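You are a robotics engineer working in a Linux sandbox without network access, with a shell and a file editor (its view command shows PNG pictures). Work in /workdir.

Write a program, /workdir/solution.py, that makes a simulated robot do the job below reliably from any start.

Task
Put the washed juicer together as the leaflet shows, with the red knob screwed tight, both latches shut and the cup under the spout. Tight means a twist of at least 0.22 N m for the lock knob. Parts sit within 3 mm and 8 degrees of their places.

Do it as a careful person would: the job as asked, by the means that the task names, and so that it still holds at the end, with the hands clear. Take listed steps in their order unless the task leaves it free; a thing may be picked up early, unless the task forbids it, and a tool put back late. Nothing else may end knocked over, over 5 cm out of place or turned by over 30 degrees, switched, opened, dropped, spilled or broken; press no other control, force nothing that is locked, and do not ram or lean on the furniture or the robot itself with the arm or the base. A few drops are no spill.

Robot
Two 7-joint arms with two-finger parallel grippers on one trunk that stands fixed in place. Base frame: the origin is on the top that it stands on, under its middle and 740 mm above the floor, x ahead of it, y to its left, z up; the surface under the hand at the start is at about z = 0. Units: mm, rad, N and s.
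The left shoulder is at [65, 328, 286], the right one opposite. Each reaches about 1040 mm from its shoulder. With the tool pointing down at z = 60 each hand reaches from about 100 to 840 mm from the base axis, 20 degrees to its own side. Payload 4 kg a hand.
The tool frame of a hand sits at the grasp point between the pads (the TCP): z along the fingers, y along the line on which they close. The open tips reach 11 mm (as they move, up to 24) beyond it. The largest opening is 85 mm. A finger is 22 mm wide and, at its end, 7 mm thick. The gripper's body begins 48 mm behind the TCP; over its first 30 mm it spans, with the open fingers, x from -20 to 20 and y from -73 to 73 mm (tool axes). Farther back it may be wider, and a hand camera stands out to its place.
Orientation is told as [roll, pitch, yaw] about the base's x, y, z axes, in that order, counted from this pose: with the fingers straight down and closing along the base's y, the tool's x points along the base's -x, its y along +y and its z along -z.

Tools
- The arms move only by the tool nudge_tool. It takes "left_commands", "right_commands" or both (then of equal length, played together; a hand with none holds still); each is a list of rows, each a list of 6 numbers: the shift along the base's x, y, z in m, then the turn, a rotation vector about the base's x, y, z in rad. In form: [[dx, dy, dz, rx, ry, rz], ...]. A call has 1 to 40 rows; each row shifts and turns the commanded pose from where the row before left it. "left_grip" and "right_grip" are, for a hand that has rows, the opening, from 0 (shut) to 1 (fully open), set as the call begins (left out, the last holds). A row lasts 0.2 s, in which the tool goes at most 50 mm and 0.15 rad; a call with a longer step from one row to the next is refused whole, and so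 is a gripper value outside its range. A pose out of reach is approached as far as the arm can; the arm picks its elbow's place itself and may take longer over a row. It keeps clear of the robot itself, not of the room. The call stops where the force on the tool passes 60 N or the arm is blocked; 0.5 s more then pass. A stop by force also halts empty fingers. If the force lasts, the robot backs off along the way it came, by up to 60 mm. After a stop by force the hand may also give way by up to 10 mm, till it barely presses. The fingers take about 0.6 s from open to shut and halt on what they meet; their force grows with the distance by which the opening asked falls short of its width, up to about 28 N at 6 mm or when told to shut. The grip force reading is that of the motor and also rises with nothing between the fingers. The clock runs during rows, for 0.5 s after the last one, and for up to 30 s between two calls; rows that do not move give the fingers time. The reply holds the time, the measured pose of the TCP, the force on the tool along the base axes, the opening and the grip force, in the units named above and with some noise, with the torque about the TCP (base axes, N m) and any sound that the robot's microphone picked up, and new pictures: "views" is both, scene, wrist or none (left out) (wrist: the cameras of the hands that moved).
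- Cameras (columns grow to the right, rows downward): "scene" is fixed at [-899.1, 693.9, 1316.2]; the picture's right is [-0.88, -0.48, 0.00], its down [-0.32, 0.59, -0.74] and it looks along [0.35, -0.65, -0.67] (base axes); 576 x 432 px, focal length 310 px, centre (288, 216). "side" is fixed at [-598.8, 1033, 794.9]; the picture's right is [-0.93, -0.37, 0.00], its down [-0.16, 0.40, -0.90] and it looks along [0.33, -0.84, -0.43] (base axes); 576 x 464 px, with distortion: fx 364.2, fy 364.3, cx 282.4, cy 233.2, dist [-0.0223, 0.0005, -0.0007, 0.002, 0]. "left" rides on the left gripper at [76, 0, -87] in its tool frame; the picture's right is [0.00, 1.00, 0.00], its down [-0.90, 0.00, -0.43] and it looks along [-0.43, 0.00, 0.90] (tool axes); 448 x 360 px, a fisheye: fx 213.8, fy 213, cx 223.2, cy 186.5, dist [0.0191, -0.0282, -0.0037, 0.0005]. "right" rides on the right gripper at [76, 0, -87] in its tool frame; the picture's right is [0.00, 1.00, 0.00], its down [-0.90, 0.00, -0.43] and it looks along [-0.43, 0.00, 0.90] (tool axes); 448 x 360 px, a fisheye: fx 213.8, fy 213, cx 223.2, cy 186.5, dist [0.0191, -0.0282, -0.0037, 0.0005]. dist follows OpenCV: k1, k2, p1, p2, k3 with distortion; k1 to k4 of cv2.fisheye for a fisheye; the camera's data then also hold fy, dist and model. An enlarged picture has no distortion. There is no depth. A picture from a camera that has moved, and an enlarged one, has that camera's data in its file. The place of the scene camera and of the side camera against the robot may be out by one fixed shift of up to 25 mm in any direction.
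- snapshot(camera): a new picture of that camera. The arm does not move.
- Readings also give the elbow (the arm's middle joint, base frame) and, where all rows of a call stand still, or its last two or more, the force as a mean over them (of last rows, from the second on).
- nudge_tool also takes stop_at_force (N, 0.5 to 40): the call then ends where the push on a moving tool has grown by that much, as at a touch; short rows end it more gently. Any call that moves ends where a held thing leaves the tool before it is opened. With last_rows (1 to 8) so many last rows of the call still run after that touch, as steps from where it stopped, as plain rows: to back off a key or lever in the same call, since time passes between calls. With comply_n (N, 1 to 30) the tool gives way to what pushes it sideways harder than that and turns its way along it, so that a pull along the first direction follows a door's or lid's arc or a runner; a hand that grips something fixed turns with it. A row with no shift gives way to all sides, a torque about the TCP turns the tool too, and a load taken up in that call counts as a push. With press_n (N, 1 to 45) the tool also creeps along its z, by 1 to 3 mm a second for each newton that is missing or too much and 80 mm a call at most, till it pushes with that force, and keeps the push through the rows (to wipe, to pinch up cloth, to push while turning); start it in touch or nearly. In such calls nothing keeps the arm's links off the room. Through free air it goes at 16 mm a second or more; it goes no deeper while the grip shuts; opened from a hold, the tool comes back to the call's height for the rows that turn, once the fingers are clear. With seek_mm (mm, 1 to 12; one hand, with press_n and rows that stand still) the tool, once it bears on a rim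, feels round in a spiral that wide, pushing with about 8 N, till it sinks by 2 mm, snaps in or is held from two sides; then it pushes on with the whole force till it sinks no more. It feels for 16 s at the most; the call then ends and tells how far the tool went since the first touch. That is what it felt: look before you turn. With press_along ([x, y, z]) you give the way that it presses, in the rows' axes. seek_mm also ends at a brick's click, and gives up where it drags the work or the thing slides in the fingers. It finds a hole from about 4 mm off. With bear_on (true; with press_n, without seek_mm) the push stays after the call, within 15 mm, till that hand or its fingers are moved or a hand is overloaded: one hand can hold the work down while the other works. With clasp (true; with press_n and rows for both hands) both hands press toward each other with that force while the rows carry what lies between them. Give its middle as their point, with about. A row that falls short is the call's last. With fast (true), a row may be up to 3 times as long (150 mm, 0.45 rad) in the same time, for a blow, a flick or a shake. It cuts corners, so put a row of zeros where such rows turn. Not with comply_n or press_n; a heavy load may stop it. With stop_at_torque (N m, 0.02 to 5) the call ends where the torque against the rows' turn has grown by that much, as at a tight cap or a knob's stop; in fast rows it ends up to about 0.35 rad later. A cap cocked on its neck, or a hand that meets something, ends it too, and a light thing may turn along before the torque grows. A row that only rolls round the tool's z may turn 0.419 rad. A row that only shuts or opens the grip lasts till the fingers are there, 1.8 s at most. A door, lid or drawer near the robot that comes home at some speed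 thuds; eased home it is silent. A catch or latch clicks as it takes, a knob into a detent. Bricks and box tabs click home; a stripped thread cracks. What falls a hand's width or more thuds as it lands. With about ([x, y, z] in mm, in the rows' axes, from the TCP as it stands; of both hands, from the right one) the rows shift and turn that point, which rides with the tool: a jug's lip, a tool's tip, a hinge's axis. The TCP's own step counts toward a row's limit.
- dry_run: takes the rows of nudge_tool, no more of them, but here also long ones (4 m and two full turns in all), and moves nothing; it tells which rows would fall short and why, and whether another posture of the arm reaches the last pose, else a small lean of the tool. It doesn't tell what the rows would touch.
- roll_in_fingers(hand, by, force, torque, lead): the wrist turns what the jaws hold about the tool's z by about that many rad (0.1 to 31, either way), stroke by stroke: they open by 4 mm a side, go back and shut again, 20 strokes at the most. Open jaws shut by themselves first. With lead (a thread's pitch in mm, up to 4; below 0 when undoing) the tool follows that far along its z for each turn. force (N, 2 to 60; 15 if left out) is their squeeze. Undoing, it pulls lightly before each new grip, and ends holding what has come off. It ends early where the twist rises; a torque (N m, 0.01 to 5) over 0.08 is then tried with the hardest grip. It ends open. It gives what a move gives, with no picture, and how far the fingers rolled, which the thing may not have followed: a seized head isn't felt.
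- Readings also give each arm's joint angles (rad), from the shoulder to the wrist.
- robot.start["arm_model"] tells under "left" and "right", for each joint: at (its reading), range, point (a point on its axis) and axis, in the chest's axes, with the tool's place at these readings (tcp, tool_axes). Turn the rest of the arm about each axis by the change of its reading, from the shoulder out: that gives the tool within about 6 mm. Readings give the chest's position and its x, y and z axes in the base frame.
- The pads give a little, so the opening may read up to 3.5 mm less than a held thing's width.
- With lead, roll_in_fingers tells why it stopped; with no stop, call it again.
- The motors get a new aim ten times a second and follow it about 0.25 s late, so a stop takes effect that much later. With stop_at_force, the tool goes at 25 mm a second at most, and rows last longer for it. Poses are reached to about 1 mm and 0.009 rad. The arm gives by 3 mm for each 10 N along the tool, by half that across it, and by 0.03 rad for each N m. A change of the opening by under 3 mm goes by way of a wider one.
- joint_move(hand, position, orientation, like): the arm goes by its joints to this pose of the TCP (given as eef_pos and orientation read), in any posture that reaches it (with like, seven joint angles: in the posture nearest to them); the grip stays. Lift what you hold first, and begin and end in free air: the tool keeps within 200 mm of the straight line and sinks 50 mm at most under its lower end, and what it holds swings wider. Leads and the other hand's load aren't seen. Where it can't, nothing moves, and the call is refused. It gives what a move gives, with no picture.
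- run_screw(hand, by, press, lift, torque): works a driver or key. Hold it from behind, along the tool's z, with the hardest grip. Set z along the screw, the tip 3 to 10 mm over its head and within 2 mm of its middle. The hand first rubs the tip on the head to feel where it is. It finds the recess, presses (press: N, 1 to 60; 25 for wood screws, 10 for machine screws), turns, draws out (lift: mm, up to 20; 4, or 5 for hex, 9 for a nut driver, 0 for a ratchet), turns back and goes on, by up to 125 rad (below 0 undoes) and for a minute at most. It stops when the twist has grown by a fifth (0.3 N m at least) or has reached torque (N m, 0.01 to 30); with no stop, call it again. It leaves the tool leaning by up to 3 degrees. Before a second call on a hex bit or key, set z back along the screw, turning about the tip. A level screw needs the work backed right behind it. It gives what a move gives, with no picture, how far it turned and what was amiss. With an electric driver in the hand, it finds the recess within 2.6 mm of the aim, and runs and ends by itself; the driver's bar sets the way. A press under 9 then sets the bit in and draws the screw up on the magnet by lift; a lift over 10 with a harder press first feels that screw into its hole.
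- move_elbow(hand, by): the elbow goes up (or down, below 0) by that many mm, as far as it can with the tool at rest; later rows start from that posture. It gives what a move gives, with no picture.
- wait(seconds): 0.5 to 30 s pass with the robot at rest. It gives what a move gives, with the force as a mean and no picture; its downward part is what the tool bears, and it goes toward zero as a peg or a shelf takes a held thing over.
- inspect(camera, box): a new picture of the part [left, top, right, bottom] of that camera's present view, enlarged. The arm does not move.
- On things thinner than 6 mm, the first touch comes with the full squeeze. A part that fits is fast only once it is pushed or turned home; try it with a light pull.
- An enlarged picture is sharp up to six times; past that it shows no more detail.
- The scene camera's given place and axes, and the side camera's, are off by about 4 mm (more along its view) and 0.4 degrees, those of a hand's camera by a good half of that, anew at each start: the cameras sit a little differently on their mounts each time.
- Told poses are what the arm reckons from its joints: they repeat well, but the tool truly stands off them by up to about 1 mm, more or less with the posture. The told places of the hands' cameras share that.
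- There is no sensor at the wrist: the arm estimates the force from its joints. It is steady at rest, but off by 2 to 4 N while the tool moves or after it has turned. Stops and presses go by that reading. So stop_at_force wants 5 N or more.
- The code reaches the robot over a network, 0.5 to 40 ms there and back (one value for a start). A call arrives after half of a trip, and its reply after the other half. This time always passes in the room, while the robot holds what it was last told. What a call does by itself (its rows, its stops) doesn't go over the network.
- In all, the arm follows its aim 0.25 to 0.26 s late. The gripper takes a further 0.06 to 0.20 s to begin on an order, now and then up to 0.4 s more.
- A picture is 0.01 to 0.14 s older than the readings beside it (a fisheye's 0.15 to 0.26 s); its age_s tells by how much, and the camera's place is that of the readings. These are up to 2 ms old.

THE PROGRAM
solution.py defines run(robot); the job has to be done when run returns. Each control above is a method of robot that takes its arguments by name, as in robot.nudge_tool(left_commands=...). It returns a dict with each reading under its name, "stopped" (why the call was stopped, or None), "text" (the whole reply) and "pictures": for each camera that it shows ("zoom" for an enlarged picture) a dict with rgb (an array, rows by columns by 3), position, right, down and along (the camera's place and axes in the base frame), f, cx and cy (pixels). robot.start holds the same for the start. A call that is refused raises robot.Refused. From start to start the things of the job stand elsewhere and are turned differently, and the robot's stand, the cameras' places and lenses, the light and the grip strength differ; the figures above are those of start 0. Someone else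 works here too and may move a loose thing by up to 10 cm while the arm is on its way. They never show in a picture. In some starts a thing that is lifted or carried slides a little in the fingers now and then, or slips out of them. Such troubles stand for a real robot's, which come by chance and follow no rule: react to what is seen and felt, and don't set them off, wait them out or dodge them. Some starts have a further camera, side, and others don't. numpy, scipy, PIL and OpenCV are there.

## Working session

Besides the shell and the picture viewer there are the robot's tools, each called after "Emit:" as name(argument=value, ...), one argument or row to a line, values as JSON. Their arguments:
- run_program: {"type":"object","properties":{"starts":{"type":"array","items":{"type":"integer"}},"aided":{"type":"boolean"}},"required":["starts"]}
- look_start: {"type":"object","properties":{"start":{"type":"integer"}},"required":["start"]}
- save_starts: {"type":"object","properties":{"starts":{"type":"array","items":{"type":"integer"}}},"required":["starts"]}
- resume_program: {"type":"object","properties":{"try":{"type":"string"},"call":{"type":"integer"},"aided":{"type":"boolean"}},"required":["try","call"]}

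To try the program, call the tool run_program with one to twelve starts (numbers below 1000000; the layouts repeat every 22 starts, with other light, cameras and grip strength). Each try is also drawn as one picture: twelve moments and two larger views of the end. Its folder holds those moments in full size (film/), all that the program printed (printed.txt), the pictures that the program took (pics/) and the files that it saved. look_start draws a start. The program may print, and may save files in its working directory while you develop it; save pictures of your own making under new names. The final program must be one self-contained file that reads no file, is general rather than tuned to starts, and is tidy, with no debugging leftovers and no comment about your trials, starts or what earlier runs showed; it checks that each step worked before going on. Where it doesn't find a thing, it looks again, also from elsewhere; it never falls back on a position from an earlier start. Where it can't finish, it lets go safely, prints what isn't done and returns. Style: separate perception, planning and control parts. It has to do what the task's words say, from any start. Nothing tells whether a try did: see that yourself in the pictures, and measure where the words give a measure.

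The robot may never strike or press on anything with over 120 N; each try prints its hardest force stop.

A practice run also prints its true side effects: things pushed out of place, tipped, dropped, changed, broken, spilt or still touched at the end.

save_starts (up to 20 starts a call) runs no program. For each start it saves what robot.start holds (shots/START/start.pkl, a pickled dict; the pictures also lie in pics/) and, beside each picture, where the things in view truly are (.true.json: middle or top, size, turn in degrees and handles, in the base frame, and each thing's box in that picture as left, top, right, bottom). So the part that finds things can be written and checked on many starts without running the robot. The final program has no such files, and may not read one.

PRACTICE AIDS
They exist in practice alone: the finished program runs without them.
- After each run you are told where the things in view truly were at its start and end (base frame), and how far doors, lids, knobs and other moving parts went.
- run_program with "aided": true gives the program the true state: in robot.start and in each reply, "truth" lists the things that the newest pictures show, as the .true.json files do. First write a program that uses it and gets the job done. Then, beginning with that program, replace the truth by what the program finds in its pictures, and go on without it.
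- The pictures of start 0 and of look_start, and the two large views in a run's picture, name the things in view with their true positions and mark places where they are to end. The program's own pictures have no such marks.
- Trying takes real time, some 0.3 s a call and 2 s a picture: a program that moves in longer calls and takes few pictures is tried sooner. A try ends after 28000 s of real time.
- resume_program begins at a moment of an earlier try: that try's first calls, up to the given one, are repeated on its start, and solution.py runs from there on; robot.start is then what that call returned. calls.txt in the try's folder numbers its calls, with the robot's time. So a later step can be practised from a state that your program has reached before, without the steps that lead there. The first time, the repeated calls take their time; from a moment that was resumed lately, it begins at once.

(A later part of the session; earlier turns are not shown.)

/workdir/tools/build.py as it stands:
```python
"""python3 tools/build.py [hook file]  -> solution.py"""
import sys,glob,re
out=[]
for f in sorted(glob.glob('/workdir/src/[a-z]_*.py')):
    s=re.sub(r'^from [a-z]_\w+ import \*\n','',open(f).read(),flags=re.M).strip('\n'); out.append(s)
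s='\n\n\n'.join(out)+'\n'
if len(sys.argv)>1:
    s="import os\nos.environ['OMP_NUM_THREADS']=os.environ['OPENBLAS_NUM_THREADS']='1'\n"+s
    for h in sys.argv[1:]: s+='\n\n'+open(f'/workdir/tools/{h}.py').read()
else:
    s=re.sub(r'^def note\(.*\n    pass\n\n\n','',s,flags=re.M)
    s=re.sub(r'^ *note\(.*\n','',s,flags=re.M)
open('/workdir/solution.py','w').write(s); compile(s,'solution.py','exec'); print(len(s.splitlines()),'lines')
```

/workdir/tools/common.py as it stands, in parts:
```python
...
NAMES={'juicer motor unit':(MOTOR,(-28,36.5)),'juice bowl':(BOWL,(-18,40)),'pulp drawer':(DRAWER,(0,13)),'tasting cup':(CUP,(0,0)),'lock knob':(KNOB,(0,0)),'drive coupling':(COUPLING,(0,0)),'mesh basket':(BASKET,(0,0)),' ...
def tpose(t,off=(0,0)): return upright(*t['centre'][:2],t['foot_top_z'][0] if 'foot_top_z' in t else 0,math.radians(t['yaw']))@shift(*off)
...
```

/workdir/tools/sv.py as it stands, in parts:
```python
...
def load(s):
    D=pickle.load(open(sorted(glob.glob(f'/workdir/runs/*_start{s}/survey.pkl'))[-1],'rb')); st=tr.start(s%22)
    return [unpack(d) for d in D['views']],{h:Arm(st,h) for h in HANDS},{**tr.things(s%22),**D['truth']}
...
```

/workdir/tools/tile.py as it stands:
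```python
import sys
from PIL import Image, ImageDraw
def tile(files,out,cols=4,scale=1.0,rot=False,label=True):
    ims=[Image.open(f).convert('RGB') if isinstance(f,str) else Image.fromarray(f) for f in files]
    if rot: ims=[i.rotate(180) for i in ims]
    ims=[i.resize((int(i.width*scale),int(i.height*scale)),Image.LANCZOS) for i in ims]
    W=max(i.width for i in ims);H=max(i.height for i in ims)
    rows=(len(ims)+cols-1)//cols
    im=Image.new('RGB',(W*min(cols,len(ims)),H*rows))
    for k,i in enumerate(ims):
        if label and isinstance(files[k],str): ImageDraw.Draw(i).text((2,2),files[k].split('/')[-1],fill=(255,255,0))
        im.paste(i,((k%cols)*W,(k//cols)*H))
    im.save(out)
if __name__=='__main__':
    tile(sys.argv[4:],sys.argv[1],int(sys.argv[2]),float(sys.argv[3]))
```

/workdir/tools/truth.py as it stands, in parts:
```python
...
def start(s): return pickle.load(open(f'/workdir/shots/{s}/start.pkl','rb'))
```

```bash
cd /workdir/tools; ls ../runs/038_start175/pics; python3 - <<'EOF'
from tile import tile
import glob
tile(sorted(glob.glob('/workdir/runs/038_start175/pics/*.png'))[-4:],'/workdir/view/a.png',2,1.3)
EOF
cd /workdir; sed -n 1805,1853p solution.py; sed -n 2105,2325p solution.py
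```

```text
238_left.json
238_left.png
239_right.json
239_right.png
240_scene.json
240_scene.png
241_side.json
241_side.png
# Planning, part 3: where to look from
# ======================================================================================


def station(x, y, yaw=math.pi / 2):
    """A tool pose high over the table whose camera looks down on the spot; it leans to see far to the side."""
    lean = np.clip(abs(y) - 760, 0, 160) / 600 * math.copysign(1, y)
    return frame((x, y, 400), rot((lean, 0, 0)) @ rot(UP * yaw) @ TOOL_DOWN)


def plan_viewpoints(scene, part):
    """A hand, and the tool poses from which its camera sees a loose part aslant from as many sides as it can."""
    pose = scene.pose(part)
    middle, level_axis = apply(pose, part.middle), min(pose[:3, :3].T, key=lambda axis: abs(axis[2]))
    around, tours = scene.cloud(middle, 400, spacing=8.0), {hand: [] for hand in HANDS}
    choices = np.array(list(itertools.product((0, 0.35, -0.35), (0, 0.2, 0.45), (0, 45, 110))))
    for heading in math.atan2(level_axis[1], level_axis[0]) + np.arange(4) * math.pi / 2:
        tools = np.array([frame(middle, rot(UP * (heading + aside)) @ TOOL_DOWN) @ turn(y=erect - 0.3)
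                          @ shift(z=-part.radius - 55 - back) for aside, erect, back in choices])
        fixed = np.where(scene.clearance(tools, FULL_OPENING, around) > 15, np.abs(choices) @ (2, 6, 0.03), np.inf)
        for hand, tour in tours.items():
            cost, angles = scene.reach(hand, tools)
            best = np.argmin(cost + fixed)
            if np.isfinite(cost[best] + fixed[best]):
                tour.append((angles[best, 6], tools[best]))
    hand = max(HANDS, key=lambda name: len(tours[name]) + 0.5 * (name == scene.busy))
    return hand, [tool for _, tool in sorted(tours[hand], key=lambda stop: stop[0])]


def survey_rounds(near=None):
    """Lists of stations, each to be used if those before left something unfound."""
    rounds = [[station(310, y) for y in (700, 460, 220, -20, -260, -500, -740, -900)],
              [station(250, y, 1.1) for y in (-880, -620, -380, -140, 140, 340, 580, 860)],
              [station(430, y, 2.0) for y in (700, 440, 180, -80, -340, -600)]]
    if near is not None:
        x, y = np.clip(near[0], 290, 380), np.clip(near[1], -780, 700)
        rounds.insert(0, [station(x, y + aside) for aside in (160, -90)])
    return rounds


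# ======================================================================================
# Control, part 1: one hand
# ======================================================================================

ROWS_PER_CALL = 40
STILL = [0.0] * 6
LEAST_HOLD = 3.0
Load = collections.namedtuple("Load", "part pose grasp")



class Lookout:
    def __init__(self, arms):
        self.arms, self.scene = arms, arms.scene
        self.mistaken = collections.defaultdict(list)
        self.upset, self.origins, self.first_views = set(), {}, []

    def ready(self, name):
        """The hand, with the table to itself and its camera's seat known."""
        hand = self.arms.use(name)
        if not hand.calibrated:
            self.calibrate(hand)
        return hand

    def past_arms(self, hand, view):
        """The view, with both arms and the hand's load counted as hiding what lies behind them."""
        balls = [self.arms.balls(each)[:11 if each is hand else None] for each in self.arms.hands.values()]
        view.blockers = np.concatenate([view.blockers, ball_triangles(np.concatenate(balls))])
        if hand.load is not None:
            view.blockers = np.concatenate([view.blockers, hand.load.part.shape.solid(hand.tool @ hand.load.pose)])
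        return view

    def look(self, hand, points, margin):
        return self.past_arms(hand, hand.look(points, margin))

    def scan(self, stations):
        """Views of the table from each of the stations that a hand can reach."""
        views = []
        for tool in stations:
            cost, name = min((self.scene.reach(name, tool)[0][0] + 2 * (name != self.scene.busy), name) for name in HANDS)
            if np.isfinite(cost) and self.scene.room([tool], FULL_OPENING)[0] > 20:
                hand = self.arms.use(name)
                self.arms.travel(hand, tool, FULL_OPENING)
                hand.nudge([STILL])
                views += [self.past_arms(hand, hand.picture((aside, -0.44), 0.56)) for aside in (0.5, -0.48)]
        return views

    def overview(self, views, without=()):
        eyes = np.array([view.eye[:2] for view in views])
        known = np.concatenate([shape.solid(pose) for shape, pose in self.scene.all_but(without)])
        return Overview(views, (-130, eyes[:, 1].min() - 330), (790, eyes[:, 1].max() + 330), known)

    def survey(self, near=None):
        """Finds the motor unit and all loose parts; after a mishap, it first looks only around `near`."""
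        scene, views = self.scene, []
        for stations in survey_rounds(near):
            fresh = self.scan(stations)
            views += fresh
            if fresh:
                self.seek_juicer(views)
                self.revisit(fresh, scene.loose())
                self.seek_parts(views, LIKELY - 0.03 if len(views) > 4 else SURE - 0.08)
            missing = [part.name for part in [MOTOR] + scene.loose() if scene.pose(part) is None]
            if not missing:
                if scene.table is None:
                    scene.mark_out_table()
                    scene.clutter, self.first_views = self.overview(views).clutter(scene.footprints()), views
                return
        raise Lost("not found: " + ", ".join(missing))

    def seek_juicer(self, views):
        """Searches for the motor unit, with what is built on it, unless the views leave it where it was."""
        scene, whole, pose = self.scene, MOTOR, self.scene.pose(MOTOR)
        if pose is not None:
            whole = Part(MOTOR.name, scene.assembly_shape())
            found = recognise(views, whole, upright(*pose[:2, 3], 0, yaw_of(pose)), scene.solids(pose[:3, 3], scene.assembly))
            if found.score > DOUBTFUL or found.points < 2 * whole.radius:
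                return
        found = search(self.overview(views, scene.assembly), whole, whole.rests[0], scene.all_but(scene.assembly), lambda _: 1.0)
        if found.pose is not None and pose is not None:
            scene.move(MOTOR, found.pose)
        elif found.pose is not None:
            scene.put(MOTOR, found.pose)
            for side in (1, -1):
                scene.put_latch(side, LATCH_OPEN)

    def seek_parts(self, views, least):
        """Searches the views for the parts that have no known place; a finding has to score over `least`."""
        scene = self.scene
        for group in LARGE_FIRST if scene.pose(MOTOR) is not None else ():
            missing = [part for part in group if part in scene.loose() and scene.pose(part) is None]
            overview = self.overview(views) if missing else None
            for part in missing:
                self.seek_part(overview, part, least)
            if BOWL in missing and scene.table is None:
                self.seek_leaflets(self.overview(views))

    def seek_part(self, overview, part, least):
        """Searches for one part; once the work has begun, it may also have fallen over or into its seat."""
        scene, findings = self.scene, []
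        if part in self.origins and part is scene.loose()[0] and not part.thread:
            seat = scene.seats(part)[0]
            found = recognise(overview.views, part, seat, scene.solids(seat[:3, 3], []))
            findings.append(found._replace(score=found.score * self.plausible(part, seat) * 0.9))
        for rest in part.rests[:1 if scene.table is None else None]:
            if all(found.score < SURE for found in findings):
                findings.append(search(overview, part, rest, scene.things.values(), functools.partial(self.plausible, part),
                                       is_fixture=functools.partial(self.is_fixture, part)))
        best = max(findings, key=lambda found: found.score + 0.04 * (found.pose is not None and is_upright(found.pose)))
        if best.pose is not None and best.score > least:
            scene.put(part, best.pose)
            scene.sweep(part)
        if scene.table is not None:
            self.upset.add(part)

    def plausible(self, part, pose):
        """A part is less likely far from the motor unit, on old clutter, and where a close look did not bear it out."""
        middle = apply(pose, part.middle)
        remote = np.clip((np.linalg.norm(middle - self.scene.pose(MOTOR)[:3, 3]) - 620) / 200, 0, 1)
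        cluttered = (np.linalg.norm(self.scene.clutter[:, :2] - middle[:2], axis=1) < 0.7 * part.radius).sum() > 9
        mistakes = sum(gap(pose, other)[0] < 20 for other in self.mistaken[part])
        return (1 - 0.2 * remote) * 0.8 ** (cluttered and part in self.origins) * 0.85 ** mistakes

    def is_fixture(self, part, found):
        """Whether the first survey showed the same thing there, while the part itself stood elsewhere."""
        middle = apply(found.pose, part.middle)
        if part not in self.origins or np.linalg.norm(middle - self.origins[part]) < 1.5 * part.radius:
            return False
        before = recognise(self.first_views, part, found.pose, np.zeros((0, 3, 3)))
        return before.score > max(found.score - 0.15, DOUBTFUL)

    def doubt(self, part):
        """Gives up the belief in a part's place."""
        self.mistaken[part].append(self.scene.pose(part))
        self.scene.take(part)

    def seek_leaflets(self, overview):
        """Finds the leaflets that stand behind the work, to keep clear of them."""
        scene = self.scene
        for _ in range(3):
            found = search(overview, LEAFLET, LEAFLET.rests[0], scene.things.values(),
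                           lambda pose: float(pose[0, 3] > scene.pose(MOTOR)[0, 3] + 140), FACING_THE_ROBOT)
            if found.score < 0.64:
                return
            scene.things[f"leaflet {len(scene.things)}"] = (LEAFLET.shape, found.pose)

    def revisit(self, views, parts):
        """Measures again those of the parts that the views show, and forgets the places of those that are gone."""
        scene = self.scene
        for part in parts:
            pose = scene.pose(part)
            if pose is not None:
                found = recognise(views, part, pose, scene.solids(pose[:3, 3], [part.name]))
                if found.score > LIKELY:
                    scene.put(part, found.pose)
                elif found.score < FAINT and found.points > 1.5 * part.radius:
                    scene.take(part)

    def calibrate(self, hand):
        """Finds how the camera truly sits on the hand, from views of one thing with the wrist turned."""
        scene = self.scene
        for part in [MOTOR] + sorted(scene.loose(), key=lambda part: -part.radius * bool(part.tint)):
            pose = scene.pose(part)
            whole = Part(part.name, scene.assembly_shape()) if part is MOTOR else part
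            spot = apply(pose, (0, part.middle[1] / 2, 0))
            tools = np.array([frame((*spot[:2], max(whole.height + 90, 200)), rot(UP * a) @ TOOL_DOWN) for a in ALL_ROUND])
            cost, angles = scene.reach(hand.name, tools)
            cost[scene.clearance(tools, FULL_OPENING, scene.cloud(spot, 250, spacing=8.0)) < 15] = np.inf
            if np.isfinite(cost).sum() < 12:
                continue
            views, sign = [], math.copysign(1, hand.posture[6])
            for roll in (2.1 * sign, 0, -2.1 * sign):
                self.arms.travel(hand, tools[np.argmin(np.abs(angles[:, 6] - roll) + 1e3 * np.isinf(cost))], FULL_OPENING)
                hand.nudge([STILL])
                views += [self.look(hand, apply(pose, whole.box), 12), self.look(hand, apply(pose, UP * whole.height * 0.8), 75)]
            others = scene.solids(spot, scene.assembly if part is MOTOR else [part.name])
            start = slid(pose, locate_resting(views[2], whole, pose, 15, others).pose)
            fitted = fit(views, whole.shape, start, (5, 5, 0.3, 0.002, 0.002, 0.05 * bool(part.period)), others,
                         (20, 14, 9, 5, 3, 2, 1.5), mount_loose=(3, 3, 3, 0.006, 0.006, 0.006))
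            score = agreement(views, whole.shape, fitted, others)[0]
            if score > LIKELY:
                scene.move(part, slid(pose, fitted))
                hand.calibrated = True
                return
            hand.mount[:] = np.eye(4)

    def look_round(self, hand, part):
        """Measures the neighbours of a part that the hand is about to take."""
        scene = self.scene
        near = [other for other in scene.loose()
                if other is not part and gap(scene.pose(other), scene.pose(part))[0] < 170 + other.radius]
        if near:
            self.revisit([self.past_arms(hand, hand.picture((0, -0.15), 0.95))], near)
        for other in near:
            if scene.pose(other) is None:
                raise Mishap(f"the {other.name} is not where it was")

    def sight(self, hand, part, span):
        """Measures a loose part from close by; gives its pose as this camera sees it."""
        scene = self.scene
        pose = scene.pose(part)
        view, others = self.look(hand, apply(pose, part.box), span), scene.solids(pose[:3, 3], [part.name])
        starts = part.look_alikes(pose) if is_upright(pose) else [pose]
        findings = [tinted(view, part, locate_resting(view, part, start, span, others)) for start in starts]
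        pose, found = max(zip(starts, findings), key=lambda option: evidence(option[1]))
        strayed = gap(pose, found.pose)[0] > span
        if found.score < (LIKELY if strayed else DOUBTFUL):
            self.doubt(part)
            raise Mishap(f"the {part.name} is not where it was")
        self.origins.setdefault(part, apply(pose, part.middle))
        scene.put(part, slid(pose, keyed(view, part, found.pose, others)))
        return shift(z=found.pose[2, 3] - pose[2, 3]) @ scene.pose(part)

    def examine(self, part):
        """Looks at a part from all sides to tell how it lies."""
        scene, views = self.scene, []
        name, tools = plan_viewpoints(scene, part)
        hand, pose = self.ready(name), scene.pose(part)
        for tool in tools[::1 if hand.posture[6] < 0 else -1]:
            self.arms.travel(hand, tool, FULL_OPENING)
            hand.nudge([STILL])
            views.append(self.look(hand, apply(pose, part.box), 30))
        found = scrutinise(views, part, pose, scene.solids(pose[:3, 3], [part.name])) if views else Finding(pose, 0.0, 0)
        if found.score < LIKELY:
            self.doubt(part)
            raise Mishap(f"the {part.name} is not where it seemed to be")
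        scene.put(part, found.pose)
        self.upset.discard(part)

    def sight_assembly(self, hand, points, margin):
```

View /workdir/view/a.png

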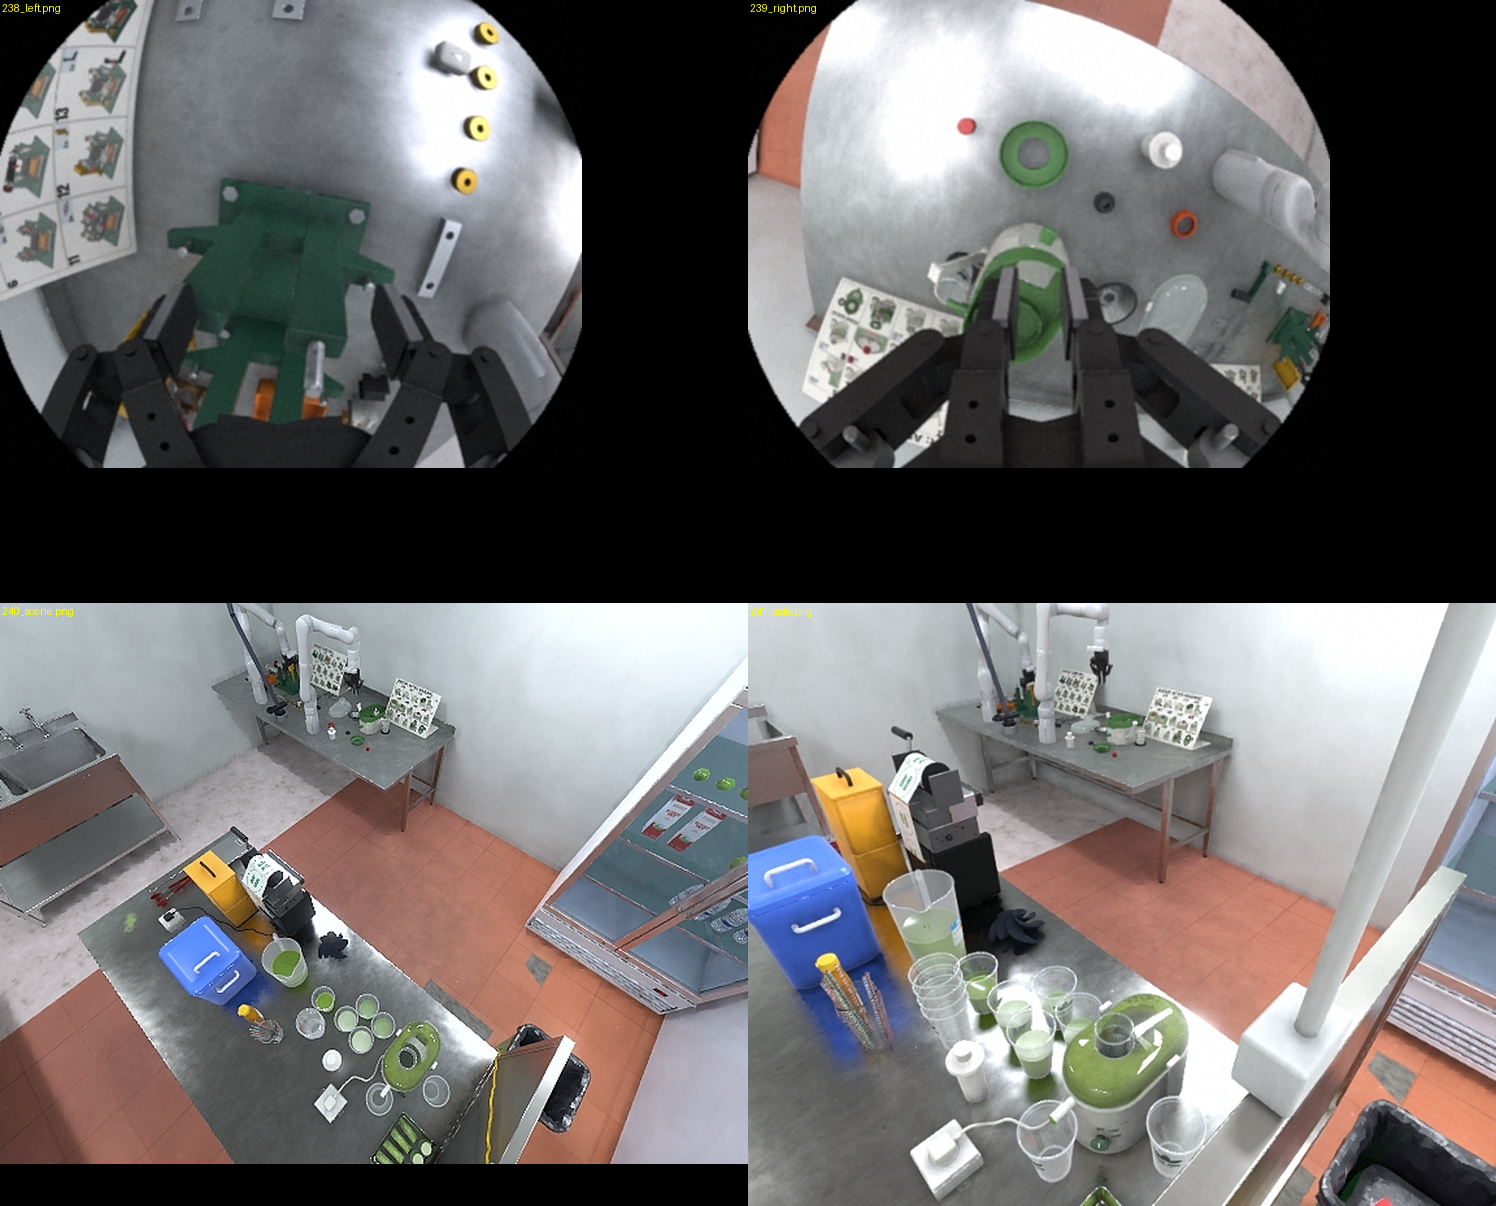

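```bash
cd /workdir; sed -n 860,950p solution.py; grep -n "clutter" solution.py; cat tools/rs.py | head -60; cat tools/common.py
```

```text
CELL = 2.5
LEVEL = 8.0


def level_edges(view, known):
    """The view's edges as they would run on a level plane, times their weight, and that weight."""
    field = view.field(0)
    angle = np.arctan2(field[..., 1], field[..., 0]) / 2
    u, v = ((np.indices(view.size[::-1])[::-1] - view.centre[:, None, None]) / view.f).astype(np.float32)
    axes = view.pose[:3, :3].astype(np.float32)
    across = np.dstack([np.cos(angle), np.sin(angle), -u * np.cos(angle) - v * np.sin(angle)]) @ axes[:2].T
    doubled = 2 * np.arctan2(across[..., 1], across[..., 0])
    steepness = -(axes[2, 0] * u + axes[2, 1] * v + axes[2, 2]) / np.sqrt(1 + u * u + v * v)
    hidden = cv2.dilate(view.covered(np.concatenate([known, view.blockers])), None, iterations=3)
    weight = np.clip(steepness - 0.3, 0, 1) ** 2 * (1 - hidden)
    blur = CELL * view.f / view.eye[2]
    strength = np.hypot(field[..., 0], field[..., 1]) * weight * math.sqrt(1 + blur * blur / 2.5)
    return cv2.GaussianBlur(np.dstack([strength * np.cos(doubled), strength * np.sin(doubled), weight]), (0, 0), blur)


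@functools.lru_cache(maxsize=None)
def top_edges(shape):
    """Points on the edges that show from above, and the way that each runs."""
    corners = shape.triangles.reshape(-1, 3)
    reach = np.abs(corners[:, :2]).max() * 1.4
    above = View(dict(rgb=np.zeros((200, 200, 3), np.uint8), f=100 * 1500 / reach, cx=100, cy=100,
                      position=(0, 0, 1500), right=(1, 0, 0), down=(0, -1, 0), along=(0, 0, -1)))
    trace = Trace(above, shape, np.eye(4), step=0.5, most=5000)
    keep = np.flatnonzero(np.abs(trace.along[:, 2]) < 0.85)
    keep = keep[np.linspace(0, len(keep) - 1, 110).astype(int)]
    return trace.points[keep], np.arctan2(trace.along[keep, 1], trace.along[keep, 0])


class Overview:
    """The edges of many views, laid on level planes over a patch of the table, with known things left out."""

    def __init__(self, views, low, high, known):
        self.views, self.low = views, np.array(low, float)
        self.count = np.ceil((np.array(high) - low) / CELL).astype(int)
        self.layers = [(view, level_edges(view, known)) for view in views]
        self._levels = {}

    def level(self, number):
        """The two halves of the edge field on one level, each indexed by x and y."""
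        if number not in self._levels:
            plane = np.array([[0, CELL, self.low[0]], [CELL, 0, self.low[1]], [0, 0, number * LEVEL], [0, 0, 1]])
            total = np.zeros((*self.count, 3), np.float32)
            for view, layer in self.layers:
                lens = np.array([[view.f, 0, view.centre[0]], [0, view.f, view.centre[1]], [0, 0, 1]])
                total += cv2.warpPerspective(layer, lens @ inverse(view.pose)[:3] @ plane, tuple(self.count[::-1]),
                                             flags=cv2.INTER_LINEAR | cv2.WARP_INVERSE_MAP)
            self._levels[number] = np.moveaxis(total[..., :2] / (total[..., 2:] + 0.05), -1, 0).astype(np.float16, order="C")
        return self._levels[number].astype(np.float32)

    def candidates(self, shape, period, most, yaws=None):
        """The upright poses at which the shape's edges are borne out best."""
        points, headings = top_edges(shape)
        lever = np.linalg.norm(points[:, :2], axis=1).mean()
        stride = 2 if lever > 55 else 1
        if yaws is None:
            yaws = np.linspace(0, period, math.ceil(period * lever / (1.6 * CELL * stride)) or 1, endpoint=False)
        pad = int(np.linalg.norm(points[:, :2], axis=1).max() / CELL / stride) + 2
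        numbers = np.round(points[:, 2] / LEVEL).astype(int)
        numbers = np.where(numbers > 18, numbers // 4 * 4 + 1, numbers)
        fields = {n: [np.pad(cv2.blur(plane, (stride * 2 - 1,) * 2)[::stride, ::stride], pad) for plane in self.level(n)]
                  for n in set(numbers)}
        rows, columns = -(-self.count // stride)
        best, best_yaw = np.full((rows, columns), -np.inf, np.float32), np.zeros((rows, columns), np.float32)
        for yaw in yaws:
            total = np.zeros_like(best)
            cells = np.round(apply(turn(z=yaw), points)[:, :2] / CELL / stride).astype(int) + pad
            for (i, j), number, heading in zip(cells, numbers, 2 * (headings + yaw)):
                for plane, share in zip(fields[number], (-math.cos(heading), -math.sin(heading))):
                    cv2.scaleAdd(plane[i:i + rows, j:j + columns], share, total, total)
            best_yaw[total > best] = yaw
            best = np.maximum(best, total)
        peaks = np.argwhere(best == ndimage.maximum_filter(best, int(lever / CELL / stride) + 3))
        peaks = peaks[np.argsort(-best[tuple(peaks.T)])[:most]]
        return np.array([upright(*(self.low + peak * CELL * stride), 0, best_yaw[tuple(peak)]) for peak in peaks])

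    def clutter(self, known):
        """Points on low things that no known footprint accounts for."""
        busy = (cv2.blur((np.hypot(*self.level(1)) > 0.75).astype(np.float32), (5, 5)) > 0.35).astype(np.uint8)
        explained = np.zeros_like(busy)
        for outline in known:
            cv2.fillConvexPoly(explained, ((outline - self.low) / CELL).astype(np.int32)[..., ::-1].copy(), 1)
        busy[cv2.dilate(explained, None, iterations=9) > 0] = 0
        spots = self.low + 2 * CELL * np.argwhere(busy[::2, ::2])
        return np.concatenate([ring(spots, z) for z in (4, 14, 24)])


940:    def clutter(self, known):
1255:        self.clutter = np.zeros((0, 3))
1311:        """Forgets the clutter that lies where the part turns out to be."""
1313:        self.clutter = self.clutter[[cv2.pointPolygonTest(outline, spot[:2].tolist(), True) < -25 for spot in self.clutter]]
1328:        clouds = [self.clutter]
2162:                    scene.clutter, self.first_views = self.overview(views).clutter(scene.footprints()), views
2212:        """A part is less likely far from the motor unit, on old clutter, and where a close look did not bear it out."""
2215:        cluttered = (np.linalg.norm(self.scene.clutter[:, :2] - middle[:2], axis=1) < 0.7 * part.radius).sum() > 9
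2217:        return (1 - 0.2 * remote) * 0.8 ** (cluttered and part in self.origins) * 0.85 ** mistakes
2630:            scene.clutter = scene.clutter[:0]
"""re-run the search offline: rs.py run scan,scan part"""
from p6 import *
import i_looking as IL
from i_looking import *
def note(*w):
    print('  ',*[x.name if isinstance(x,Part) else ('-' if x.pose is None else f'at{apply(x.pose,PART.middle)} tilt{math.degrees(tilt_of(x.pose)):.0f} s{x.score:.2f} n{x.points}') if isinstance(x,Finding) else x for x in w],flush=True)
IL.note=note
def setup(run,scans,part):
    global PART; PART=part
    s=int(run.split('start')[-1]); V=[]
    for n in scans:
        D=pickle.load(open(f'/workdir/runs/{run}/scan{n:04d}.pkl','rb')); V+=[unpack(d) for d in D['views']]
    sc=scene_of(s%22); old=scene_from(D['things'],part); sc.things=old.things; sc.assembly=D['assembly']; sc.take(part)
    L=Lookout(type('A',(),dict(scene=sc))()); T=D['truth'][[k for k,v in NAMES.items() if v[0] is part][0]]
    return L,V,T,D
if __name__=='__main__':
    part=eval(sys.argv[3]); L,V,T,D=setup(sys.argv[1],eval(sys.argv[2]+','),part); print(T['centre'],T['tilt'],T['yaw'],len(V))
    t0=time.time(); L.seek_part(L.overview(V),part,0.49); print(time.time()-t0)
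import sys; sys.path[:0]=['/workdir/src','/workdir/tools']
from f_planning import *
import truth as tr
NAMES={'juicer motor unit':(MOTOR,(-28,36.5)),'juice bowl':(BOWL,(-18,40)),'pulp drawer':(DRAWER,(0,13)),'tasting cup':(CUP,(0,0)),'lock knob':(KNOB,(0,0)),'drive coupling':(COUPLING,(0,0)),'mesh basket':(BASKET,(0,0)),'food pusher':(PUSHER,(0,0)),'seal collar':(COLLAR,(0,0)),'feed dish':(DISH,(0,0)),'spout tip':(TIP,(0,0)),'juicer cover':(COVER,(0,40))}
def tpose(t,off=(0,0)): return upright(*t['centre'][:2],t['foot_top_z'][0] if 'foot_top_z' in t else 0,math.radians(t['yaw']))@shift(*off)
def fill(sc,T):
    for n,t in T.items():
        if n in NAMES: sc.put(NAMES[n][0],tpose(t,NAMES[n][1]))
        elif 'leaflet' in n: sc.things[n]=(LEAFLET.shape,tpose(t)); sc.wall=t['centre'][0]+100
    M=sc.pose(MOTOR)
    if 'juicer leaflet' not in sc.things:
        sc.things['juicer leaflet']=(LEAFLET.shape,upright(M[0,3]+270,M[1,3]-210,0,-math.pi/2)); sc.wall=max(M[0,3]+370,700)
    for s in(1,-1): sc.put_latch(s,LATCH_OPEN)
    sc.mark_out_table(); sc.busy='right'
def scene_of(s):
    st=tr.start(s); sc=Scene({h:Arm(st,h) for h in HANDS}); fill(sc,tr.things(s))
    sc.idle={h:sc.rest_balls(h) for h in HANDS}; return sc
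```

```bash
cd /workdir; cat tools/hooks.py; ls shots | tr '\n' ' '; python3 - <<'EOF'
import json,glob
seen={}
for d in sorted(glob.glob('/workdir/shots/*'),key=lambda d:int(d.split('/')[-1]))[:22]:
    things={}
    for f in glob.glob(d+'/**/*.true.json',recursive=True):
        j=json.load(open(f))
        j=j if isinstance(j,list) else j.get('things',j)
        for t in j:
            things[(t['name'],tuple(t.get('middle') or t.get('top')))]=t
    tall=[(k[0],k[1],t.get('size'),t.get('turn_deg',t.get('turn'))) for k,t in things.items() if (t.get('size') or [0,0,0])[2]>60 and 'juice' not in k[0] and 'leaflet' not in k[0] and not any(w in k[0] for w in ('pulp','food','tasting','latch'))]
    motor=[k[1] for k in things if 'motor' in k[0]]
    print(d.split('/')[-1],motor,tall)
EOF
```

```text
# ---- dev hooks
import sys, time, pickle, json, glob, traceback, re, resource
cv2.setNumThreads(1)
np.set_printoptions(precision=2, suppress=True, linewidth=200)
NAMES={'juicer motor unit':(MOTOR,(-28,36.5)),'juice bowl':(BOWL,(-18,40)),'pulp drawer':(DRAWER,(0,13)),'tasting cup':(CUP,(0,0)),'lock knob':(KNOB,(0,0)),'drive coupling':(COUPLING,(0,0)),'mesh basket':(BASKET,(0,0)),'food pusher':(PUSHER,(0,0)),'seal collar':(COLLAR,(0,0)),'feed dish':(DISH,(0,0)),'spout tip':(TIP,(0,0)),'juicer cover':(COVER,(0,40))}
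TRUE_NAME={p.name:(n,o) for n,(p,o) in NAMES.items()}
class DEV: truth={}; log=None; calls=0; clock=0; n=0; job=None
class Proxy:
    def __init__(s,r):
        s._r=r; s.start=dict(r.start); s.Refused=r.Refused; s._see(r.start)
        if 'left' not in (s.start.get('pictures') or {}) or 'right' not in s.start['pictures']:
            s.start['pictures']={h:r.snapshot(camera=h)['pictures'][h] for h in HANDS}
            old=pickle.load(open(f'/workdir/shots/{start_number()%22}/start.pkl','rb'))
            for k in old:
                if k not in s.start: s.start[k]=old[k]; print('lacks',k)
    def _see(s,r):
        for t in r.get('truth',[]): DEV.truth[t['name']]=dict(t,call=DEV.calls)
        DEV.clock=r.get('clock',DEV.clock)
    def __getattr__(s,n):
        def f(**k):
            a={x:(f'{len(v)}rows sum{np.round(np.sum(v,0)*[1e3,1e3,1e3,1,1,1],2).tolist()}' if x.endswith('commands') else np.round(v,2).tolist() if not isinstance(v,str) else v) for x,v in k.items()}
            try: r=getattr(s._r,n)(**k)
            except s.Refused as e:
                DEV.calls+=1; DEV.log.write(f'      . {DEV.calls} {n} {a} REFUSED {e}\n'); raise
            DEV.calls+=1; s._see(r)
            h=k.get('hand') or ('left' if 'left_commands' in k else 'right')
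            extra={x:v for x,v in r.items() if x not in('text','pictures','truth','clock') and not x.startswith(('left_','right_','chest')) and v is not None}
            rd='' if h+'_eef_pos' not in r else f"p{np.array(r[h+'_eef_pos'])} F{np.array(r[h+'_contact_force'])} T{np.array(r[h+'_ft_torque'])} w{r[h+'_width']}/{r[h+'_grip_force']} q{np.array(r[h+'_joint angles'])}"
            if n=='inspect': extra=''
            DEV.log.write(f'      . {DEV.calls} t{DEV.clock} {n} {a} {rd} {extra}\n'); DEV.log.flush()
            return r
        return f
def true_err(part,pose):
    n,off=TRUE_NAME.get(part.name,(0,0)); t=DEV.truth.get(n)
    if t is None: return ''
    c=apply(pose,(-off[0],-off[1],t['size'][2]/2)); y=wrap(yaw_of(pose)-math.radians(t['yaw']),part.period) if part.period else 0
    return f"err{c-t['centre']} yaw{math.degrees(y):.1f} tilt{math.degrees(tilt_of(pose)):.1f}/{t['tilt']} age{DEV.calls-t['call']}"
def note(*w):
    if w[0]=='revisit' and not w[2].points: return
    out=[]; part=None
    for x in w:
        if isinstance(x,Part): part=x; out.append(x.name)
        elif isinstance(x,Finding) and x.pose is None: out.append('-')
        elif isinstance(x,Finding): out.append(f"#{DEV.n} at{x.pose[:3,3]} s{x.score:.2f} n{x.points} {true_err(part,x.pose) if part else ''}")
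        elif isinstance(x,float): out.append(f'{x:.3f}')
        else: out.append(str(x).replace('\n',' '))
    DEV.log.write(f'[{DEV.calls} t{DEV.clock:.0f} c{time.process_time():.0f}] '+' '.join(out)+'\n'); DEV.log.flush()
def overlay(v,shape,pose,others):
    im=v.rgb.copy(); t=Trace(v,shape,pose,others)
    if len(t):
        for p,s in zip(t.drawn(pose)[1],t.support(pose)): im[int(round(p[1])),int(round(p[0]))]=(0,255,255) if s>.5 else (255,0,255)
    return im
def pack(v): return dict(png=cv2.imencode('.png',v.rgb)[1],f=v.f,cx=v.centre[0],cy=v.centre[1],told=v.told,mount=v.mount.copy(),blockers=v.blockers.astype(np.float32))
_locate=locate
def locate(views,shape,pose,span,swing,loose,others=None,about=None,enough=SURE):
    r=_locate(views,shape,pose,span,swing,loose,others,about,enough)
    if sys._getframe(2).f_code.co_name in('<listcomp>','recognise','weighed') or sys._getframe(1).f_code.co_name=='locate_held': return r
    return keep(r,views,shape,pose,others,span,swing,loose,about)
_held=locate_held
def locate_held(view,part,pose,tool): return keep(_held(view,part,pose,tool),[view],part.shape,pose,None,about=tool)
_seated=locate_seated
def locate_seated(views,part,seat,others): return keep(_seated(views,part,seat,others),views,part.shape,seat,others)
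_scrutinise=scrutinise
def scrutinise(views,part,pose,others):
    r=keep(_scrutinise(views,part,pose,others),views,part.shape,pose,others); return r
_scan=Lookout.scan
def scan(self,st):
    V=_scan(self,st); pickle.dump(dict(views=[pack(v) for v in V],truth=DEV.truth,things={n:p for n,(s,p) in self.scene.things.items()},assembly=self.scene.assembly),open(f'scan{DEV.calls:04d}.pkl','wb')); return V
Lookout.scan=scan
def keep(r,views,shape,pose,others,span=0,swing=0,loose=None,about=None):
    DEV.n+=1
    os.makedirs('fits',exist_ok=True)
    name=[p.name for p in PARTS+(MOTOR,) if p.shape is shape]
    pickle.dump(dict(views=[pack(v) for v in views],shape=name[0] if name else vars(shape),pose=pose,span=span,swing=swing,loose=loose,others=None if others is None else others.astype(np.float32),about=about,result=tuple(r),truth=DEV.truth,
        caller=sys._getframe(1).f_code.co_name,things={n:p for n,(s,p) in DEV.job.scene.things.items()},tools={n:(h.tool,h.width) for n,h in DEV.job.arms.hands.items()}),open(f'fits/{DEV.n:03d}.pkl','wb'))
    for k,v in enumerate(views): cv2.imwrite(f'fits/{DEV.n:03d}{"abcdefgh"[k%8]}.png',overlay(v,shape,r.pose,others)[...,::-1])
    return r
def tpose(t,off=(0,0)): return upright(*t['centre'][:2],0,math.radians(t['yaw']))@shift(*off)
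def saved_truth(s):
    T={}
    for f in glob.glob(f'/workdir/shots/{s}/pics/*.true.json'):
        for t in json.load(open(f))['things']: T[t['name']]=t
    return T
def start_number(): return int(os.getcwd().split('start')[-1].split('_')[0])
def report():
    T=DEV.truth
    if 'juicer motor unit' not in T: return
    DEV.log.write('TRUTH '+json.dumps(T)+'\n')
def dev_run(robot,body):
    DEV.log=open('log.txt','w'); robot=Proxy(robot); t0=time.time()
    try:
        DEV.job=job=Job(robot); body(job)
    except Exception as e:
        DEV.log.write(traceback.format_exc()); print('EXC',repr(e)[:150])
    try: report()
    except Exception as e: print('report',repr(e))
    print(f'clock {DEV.clock:.0f} real {time.time()-t0:.0f} cpu {time.process_time():.0f} mem {resource.getrusage(0).ru_maxrss>>10}')
0 1 10 11 12 13 14 15 16 17 18 19 2 20 21 22 23 3 4 5 6 7 8 9 Traceback (most recent call last):
  File "<stdin>", line 9, in <module>
TypeError: 'NoneType' object is not iterable
```

```bash
cd /workdir/tools; cat truth.py; python3 - <<'EOF'
from common import *
for s in range(22):
    T=tr.things(s); M=tpose(T['juicer motor unit'],NAMES['juicer motor unit'][1])
    other=[(n,[round(x) for x in t['centre']],[round(x) for x in t['size']],round(t['yaw'])) for n,t in T.items() if n not in NAMES and 'latch' not in n and 'leaflet' not in n and (t['size'][2]>45 or t['centre'][2]>40)]
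    ys=[t['centre'][1] for n,t in T.items() if n in NAMES]
    print(s,M[:2,3].round(),'parts y',round(min(ys)),round(max(ys)),other)
EOF
```

```text
import json,glob,pickle
def things(s):
    T={}
    for f in glob.glob(f'/workdir/shots/{s}/pics/*.true.json'):
        for t in json.load(open(f))['things']: T[t['name']]=t
    return T
def start(s): return pickle.load(open(f'/workdir/shots/{s}/start.pkl','rb'))
0 [ 397. -155.] parts y -518 240 [('crank', [250, 394, 13], [82, 26, 121], -90)]
1 [ 321. -248.] parts y -516 214 []
2 [ 402. -261.] parts y -592 225 []
3 [ 373. -269.] parts y -633 136 []
4 [ 385. -265.] parts y -593 276 []
5 [336.  36.] parts y -390 500 [('crank', [250, 594, 13], [82, 26, 121], -90)]
6 [ 402. -373.] parts y -677 61 []
7 [ 439. -231.] parts y -519 218 []
8 [ 412. -280.] parts y -632 128 []
9 [ 353. -153.] parts y -582 208 [('crank', [200, 344, 13], [82, 26, 121], -90)]
10 [ 381. -175.] parts y -581 205 []
11 [ 378. -165.] parts y -534 292 [('crank', [250, 394, 13], [82, 26, 121], -90)]
12 [ 419. -280.] parts y -503 235 [('crank', [249, 394, 13], [82, 26, 121], -90)]
13 [366. -86.] parts y -442 383 []
14 [ 415. -188.] parts y -533 286 []
15 [ 363. -311.] parts y -742 113 []
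16 [ 414. -394.] parts y -791 54 []
17 [ 402. -203.] parts y -518 219 [('crank', [249, 394, 13], [82, 26, 121], -90)]
18 [ 361. -309.] parts y -549 222 []
19 [ 379. -306.] parts y -619 126 []
20 [ 402. -465.] parts y -739 14 []
21 [ 435. -663.] parts y -1021 -289 []
```

```bash
cd /workdir; sed -n 1605,1716p solution.py; grep -n "620\|FAR_ENOUGH = \|^class Transit" src/*.py; python3 tools/build.py; diff solution.py tools/final3.py.txt && echo src-is-final3; cd tools; python3 - <<'EOF'
from common import *
for s in range(22):
    st=tr.start(s); T=tr.things(s); M=tpose(T['juicer motor unit'],NAMES['juicer motor unit'][1])
    far=max(np.linalg.norm(np.array(t['centre'][:2])-M[:2,3]) for n,t in T.items() if n in NAMES)
    print(s,st['left_eef_pos'],st['right_eef_pos'],round(far))
EOF
```

```text
        return best

    def relay(self, finish):
        """A move to a free spot on the table from which `finish(handling)` finds a good way home, or None."""
        best = None
        for spot in free_spots(self.scene, self.part, self.pose[:3, 3])[:5]:
            stands = [upright(*spot, 0, a) @ shift(*-self.part.middle[:2]) for a in ALL_ROUND[::2]]
            for _ in range(3):
                first = self.best(stands, [(0.0, [UP * 70])])
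                if first is None:
                    break
                second = finish(Handling(self.scene, self.part, first[2].target))
                if second is not None and (best is None or first[0] + second[0] < best[0]):
                    best = (first[0] + second[0], *first[1:])
                if not self.part.period or (second is not None and second[0] < 2.5):
                    break
                stands = [stand for stand in stands if gap(stand, first[2].target)[1] > 0.6]
            if best is not None and best[0] < 5:
                break
        return best


def free_spots(scene, part, origin, hand=None):
    """Spots on the table where a part that comes from `origin`, in that hand, could stand; the best first."""
    motor = scene.pose(MOTOR)[:2, 3]
    grid = np.stack(np.meshgrid(np.arange(120, scene.wall - 120, 15), np.arange(-900, 900, 15)), -1).reshape(-1, 2)
    cloud = scene.cloud(motor, 2000, without=part.name, spacing=8.0)
    size = np.linalg.norm(part.shape.skin(8.0)[:, :2] - part.middle[:2], axis=1).max()
    room = cKDTree(cloud[:, :2]).query(grid)[0] - size
    cost = 4 * np.exp(-room / 22) + np.linalg.norm(grid - (motor + origin[:2]) / 2, axis=1) / 400
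    nearest = min(HANDS, key=lambda name: np.linalg.norm(motor - scene.arms[name].shoulder[:2]))
    for name, arm in scene.arms.items():
        distance = np.linalg.norm(grid - arm.shoulder[:2], axis=1)
        awkward = np.maximum(np.maximum(330 - distance, distance - 580), 0) / 40
        cost += awkward if name in (nearest, hand) else 0.15 * np.minimum(awkward, 6)
    spots = []
    for k in np.argsort(cost):
        if room[k] > 15 and scene.is_table(grid[k], 0.7 * size) and all(np.linalg.norm(grid[k] - spot) > 110 for spot in spots):
            spots.append(grid[k])
            if len(spots) == 6:
                break
    return spots


RELAY_COST = 2.5


def plan_step(scene, part, failed=()):
    """The next Move of a part on its way home, or None."""
    if not is_upright(scene.pose(part)):
        return plan_righting(scene, part, failed)
    motor = scene.pose(MOTOR)
    seats = scene.seats(part)
    leads = [(0.0, [UP * part.hover])]
    if part is DRAWER:
        leads = [((70 - run) / 40, [(0, -run, part.hover), (0, -run, 2.5)]) for run in (70, 45, 25, 8)]
    if part is TIP:
        leads = [(0.0, [(31, 0, part.hover), (31, 0, 0)])]
    leads = [(cost, np.array(shifts, float) @ motor[:3, :3].T) for cost, shifts in leads]
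    if part is DRAWER:
        others = Scene(scene.arms)
        others.things = {name: thing for name, thing in scene.things.items() if name not in (MOTOR.name, part.name)}
        tree = cKDTree(others.cloud(motor[:3, 3], 450, spacing=8.0))
        leads = [(cost, lead) for cost, lead in leads[:-1]
                 if tree.query([apply(pose, part.shape.skin(8.0)) for pose in glide([shift(*s) @ seats[0] for s in lead] + seats)]
                               )[0].min() > 9] + leads[-1:]

    def finish(handling):
        return handling.best(seats, leads, fitting=True)

    handling = Handling(scene, part, scene.pose(part), failed)
    direct = finish(handling)
    if direct is None or direct[0] > RELAY_COST + 2:
        relay = handling.relay(finish)
        if relay is not None and (direct is None or relay[0] + RELAY_COST < direct[0]):
            return Move(*relay[1:], False)
    return None if direct is None else Move(*direct[1:], True)


def plan_clearing(scene, part):
    """A neighbour that hems the part in and the Move that takes it elsewhere, or None."""
    tree = cKDTree(apply(scene.pose(part), part.shape.skin(8.0)))
    gaps = {other: tree.query(apply(scene.pose(other), other.shape.skin(8.0)))[0].min()
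            for other in scene.loose() if other is not part and is_upright(scene.pose(other))}
    for other in sorted((other for other in gaps if gaps[other] < 45), key=gaps.get):
        relay = Handling(scene, other, scene.pose(other)).relay(lambda handling: (handling.picks(1) or [None])[0])
        if relay is not None:
            return other, Move(*relay[1:], False)
    return None


def plan_set_down(scene, hand, origin, part, grasp):
    """Where a hand that comes from `origin` can put the part down, upright if the grasp allows; a Place or None."""
    attitude = frame(rotation=np.eye(3) if grasp.tool[2, 2] < -0.5 else TOOL_DOWN @ grasp.tool[:3, :3].T)
    lowest = apply(attitude, part.shape.triangles)[..., 2].min()
    attitude[:3, 3] = -np.r_[apply(attitude, part.middle)[:2], lowest]
    for spot in free_spots(scene, part, origin, hand):
        stands = np.array([upright(*spot, 0, a) @ attitude for a in ALL_ROUND])
        cost = scene.reach(hand, stands @ grasp.tool)[0] + scene.reach(hand, shift(z=70) @ stands @ grasp.tool)[0]
        around = scene.cloud(spot, 330, without=part.name)
        for k in np.argsort(cost)[:min(8, np.isfinite(cost).sum())]:
            tight, opening = letting_go(scene, grasp, stands[k], [UP * 70], around)
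            if np.isfinite(tight):
                return Place(stands[k], [UP * 70], opening)
    return None


MEETING_SPOTS = ((400, 0, 400), (480, 0, 430))
ATTITUDES = Rotation.random(500, random_state=1).as_matrix()
HAND_OVER_RUN = 90.0
LEVELLING_RUN = 55.0

src/f_planning.py:102:FAR_ENOUGH = 25.0
src/f_planning.py:271:class Transit:
src/f_planning.py:736:              [station(250, y, 1.1) for y in (-880, -620, -380, -140, 140, 340, 580, 860)],
src/i_looking.py:122:        remote = np.clip((np.linalg.norm(middle - self.scene.pose(MOTOR)[:3, 3]) - 620) / 200, 0, 1)
2761 lines
src-is-final3
0 [359.8, 287.5, 388.7] [371.5, -59.9, 341.6] 507
1 [366.2, 83.8, 386.3] [391.8, -242.0, 382.5] 535
2 [537.0, 89.0, 298.7] [370.4, -272.1, 361.4] 558
3 [453.8, 73.2, 374.0] [377.0, -263.4, 356.7] 455
4 [452.2, 84.9, 334.9] [465.0, -281.0, 312.0] 574
5 [389.1, 578.0, 342.4] [375.1, 22.0, 375.1] 476
6 [543.4, -0.4, 294.4] [424.3, -461.7, 299.7] 502
7 [438.1, 139.9, 352.4] [487.4, -240.6, 321.3] 456
8 [460.3, -0.4, 388.9] [392.6, -480.1, 330.3] 408
9 [342.6, 154.9, 381.3] [350.0, -137.5, 385.8] 483
10 [536.6, 85.6, 331.0] [449.1, -306.0, 300.9] 457
11 [397.1, 232.6, 291.8] [364.2, -93.3, 342.5] 513
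12 [413.5, 201.2, 332.7] [488.7, -238.2, 309.3] 594
13 [441.0, 130.2, 346.2] [432.1, -157.1, 307.8] 517
14 [437.5, 143.1, 351.5] [421.3, -184.6, 344.7] 514
15 [458.9, -27.6, 388.5] [427.0, -619.1, 287.4] 483
16 [540.1, -55.7, 308.5] [323.2, -477.6, 385.7] 495
17 [428.1, 167.7, 307.0] [428.3, -167.4, 280.4] 442
18 [358.1, 115.3, 380.9] [455.8, -296.5, 315.3] 544
19 [459.4, -16.6, 388.8] [425.5, -459.9, 386.3] 524
20 [451.8, -86.4, 310.0] [442.9, -477.3, 320.9] 499
21 [541.5, -46.2, 303.4] [409.5, -474.8, 326.6] 471
```

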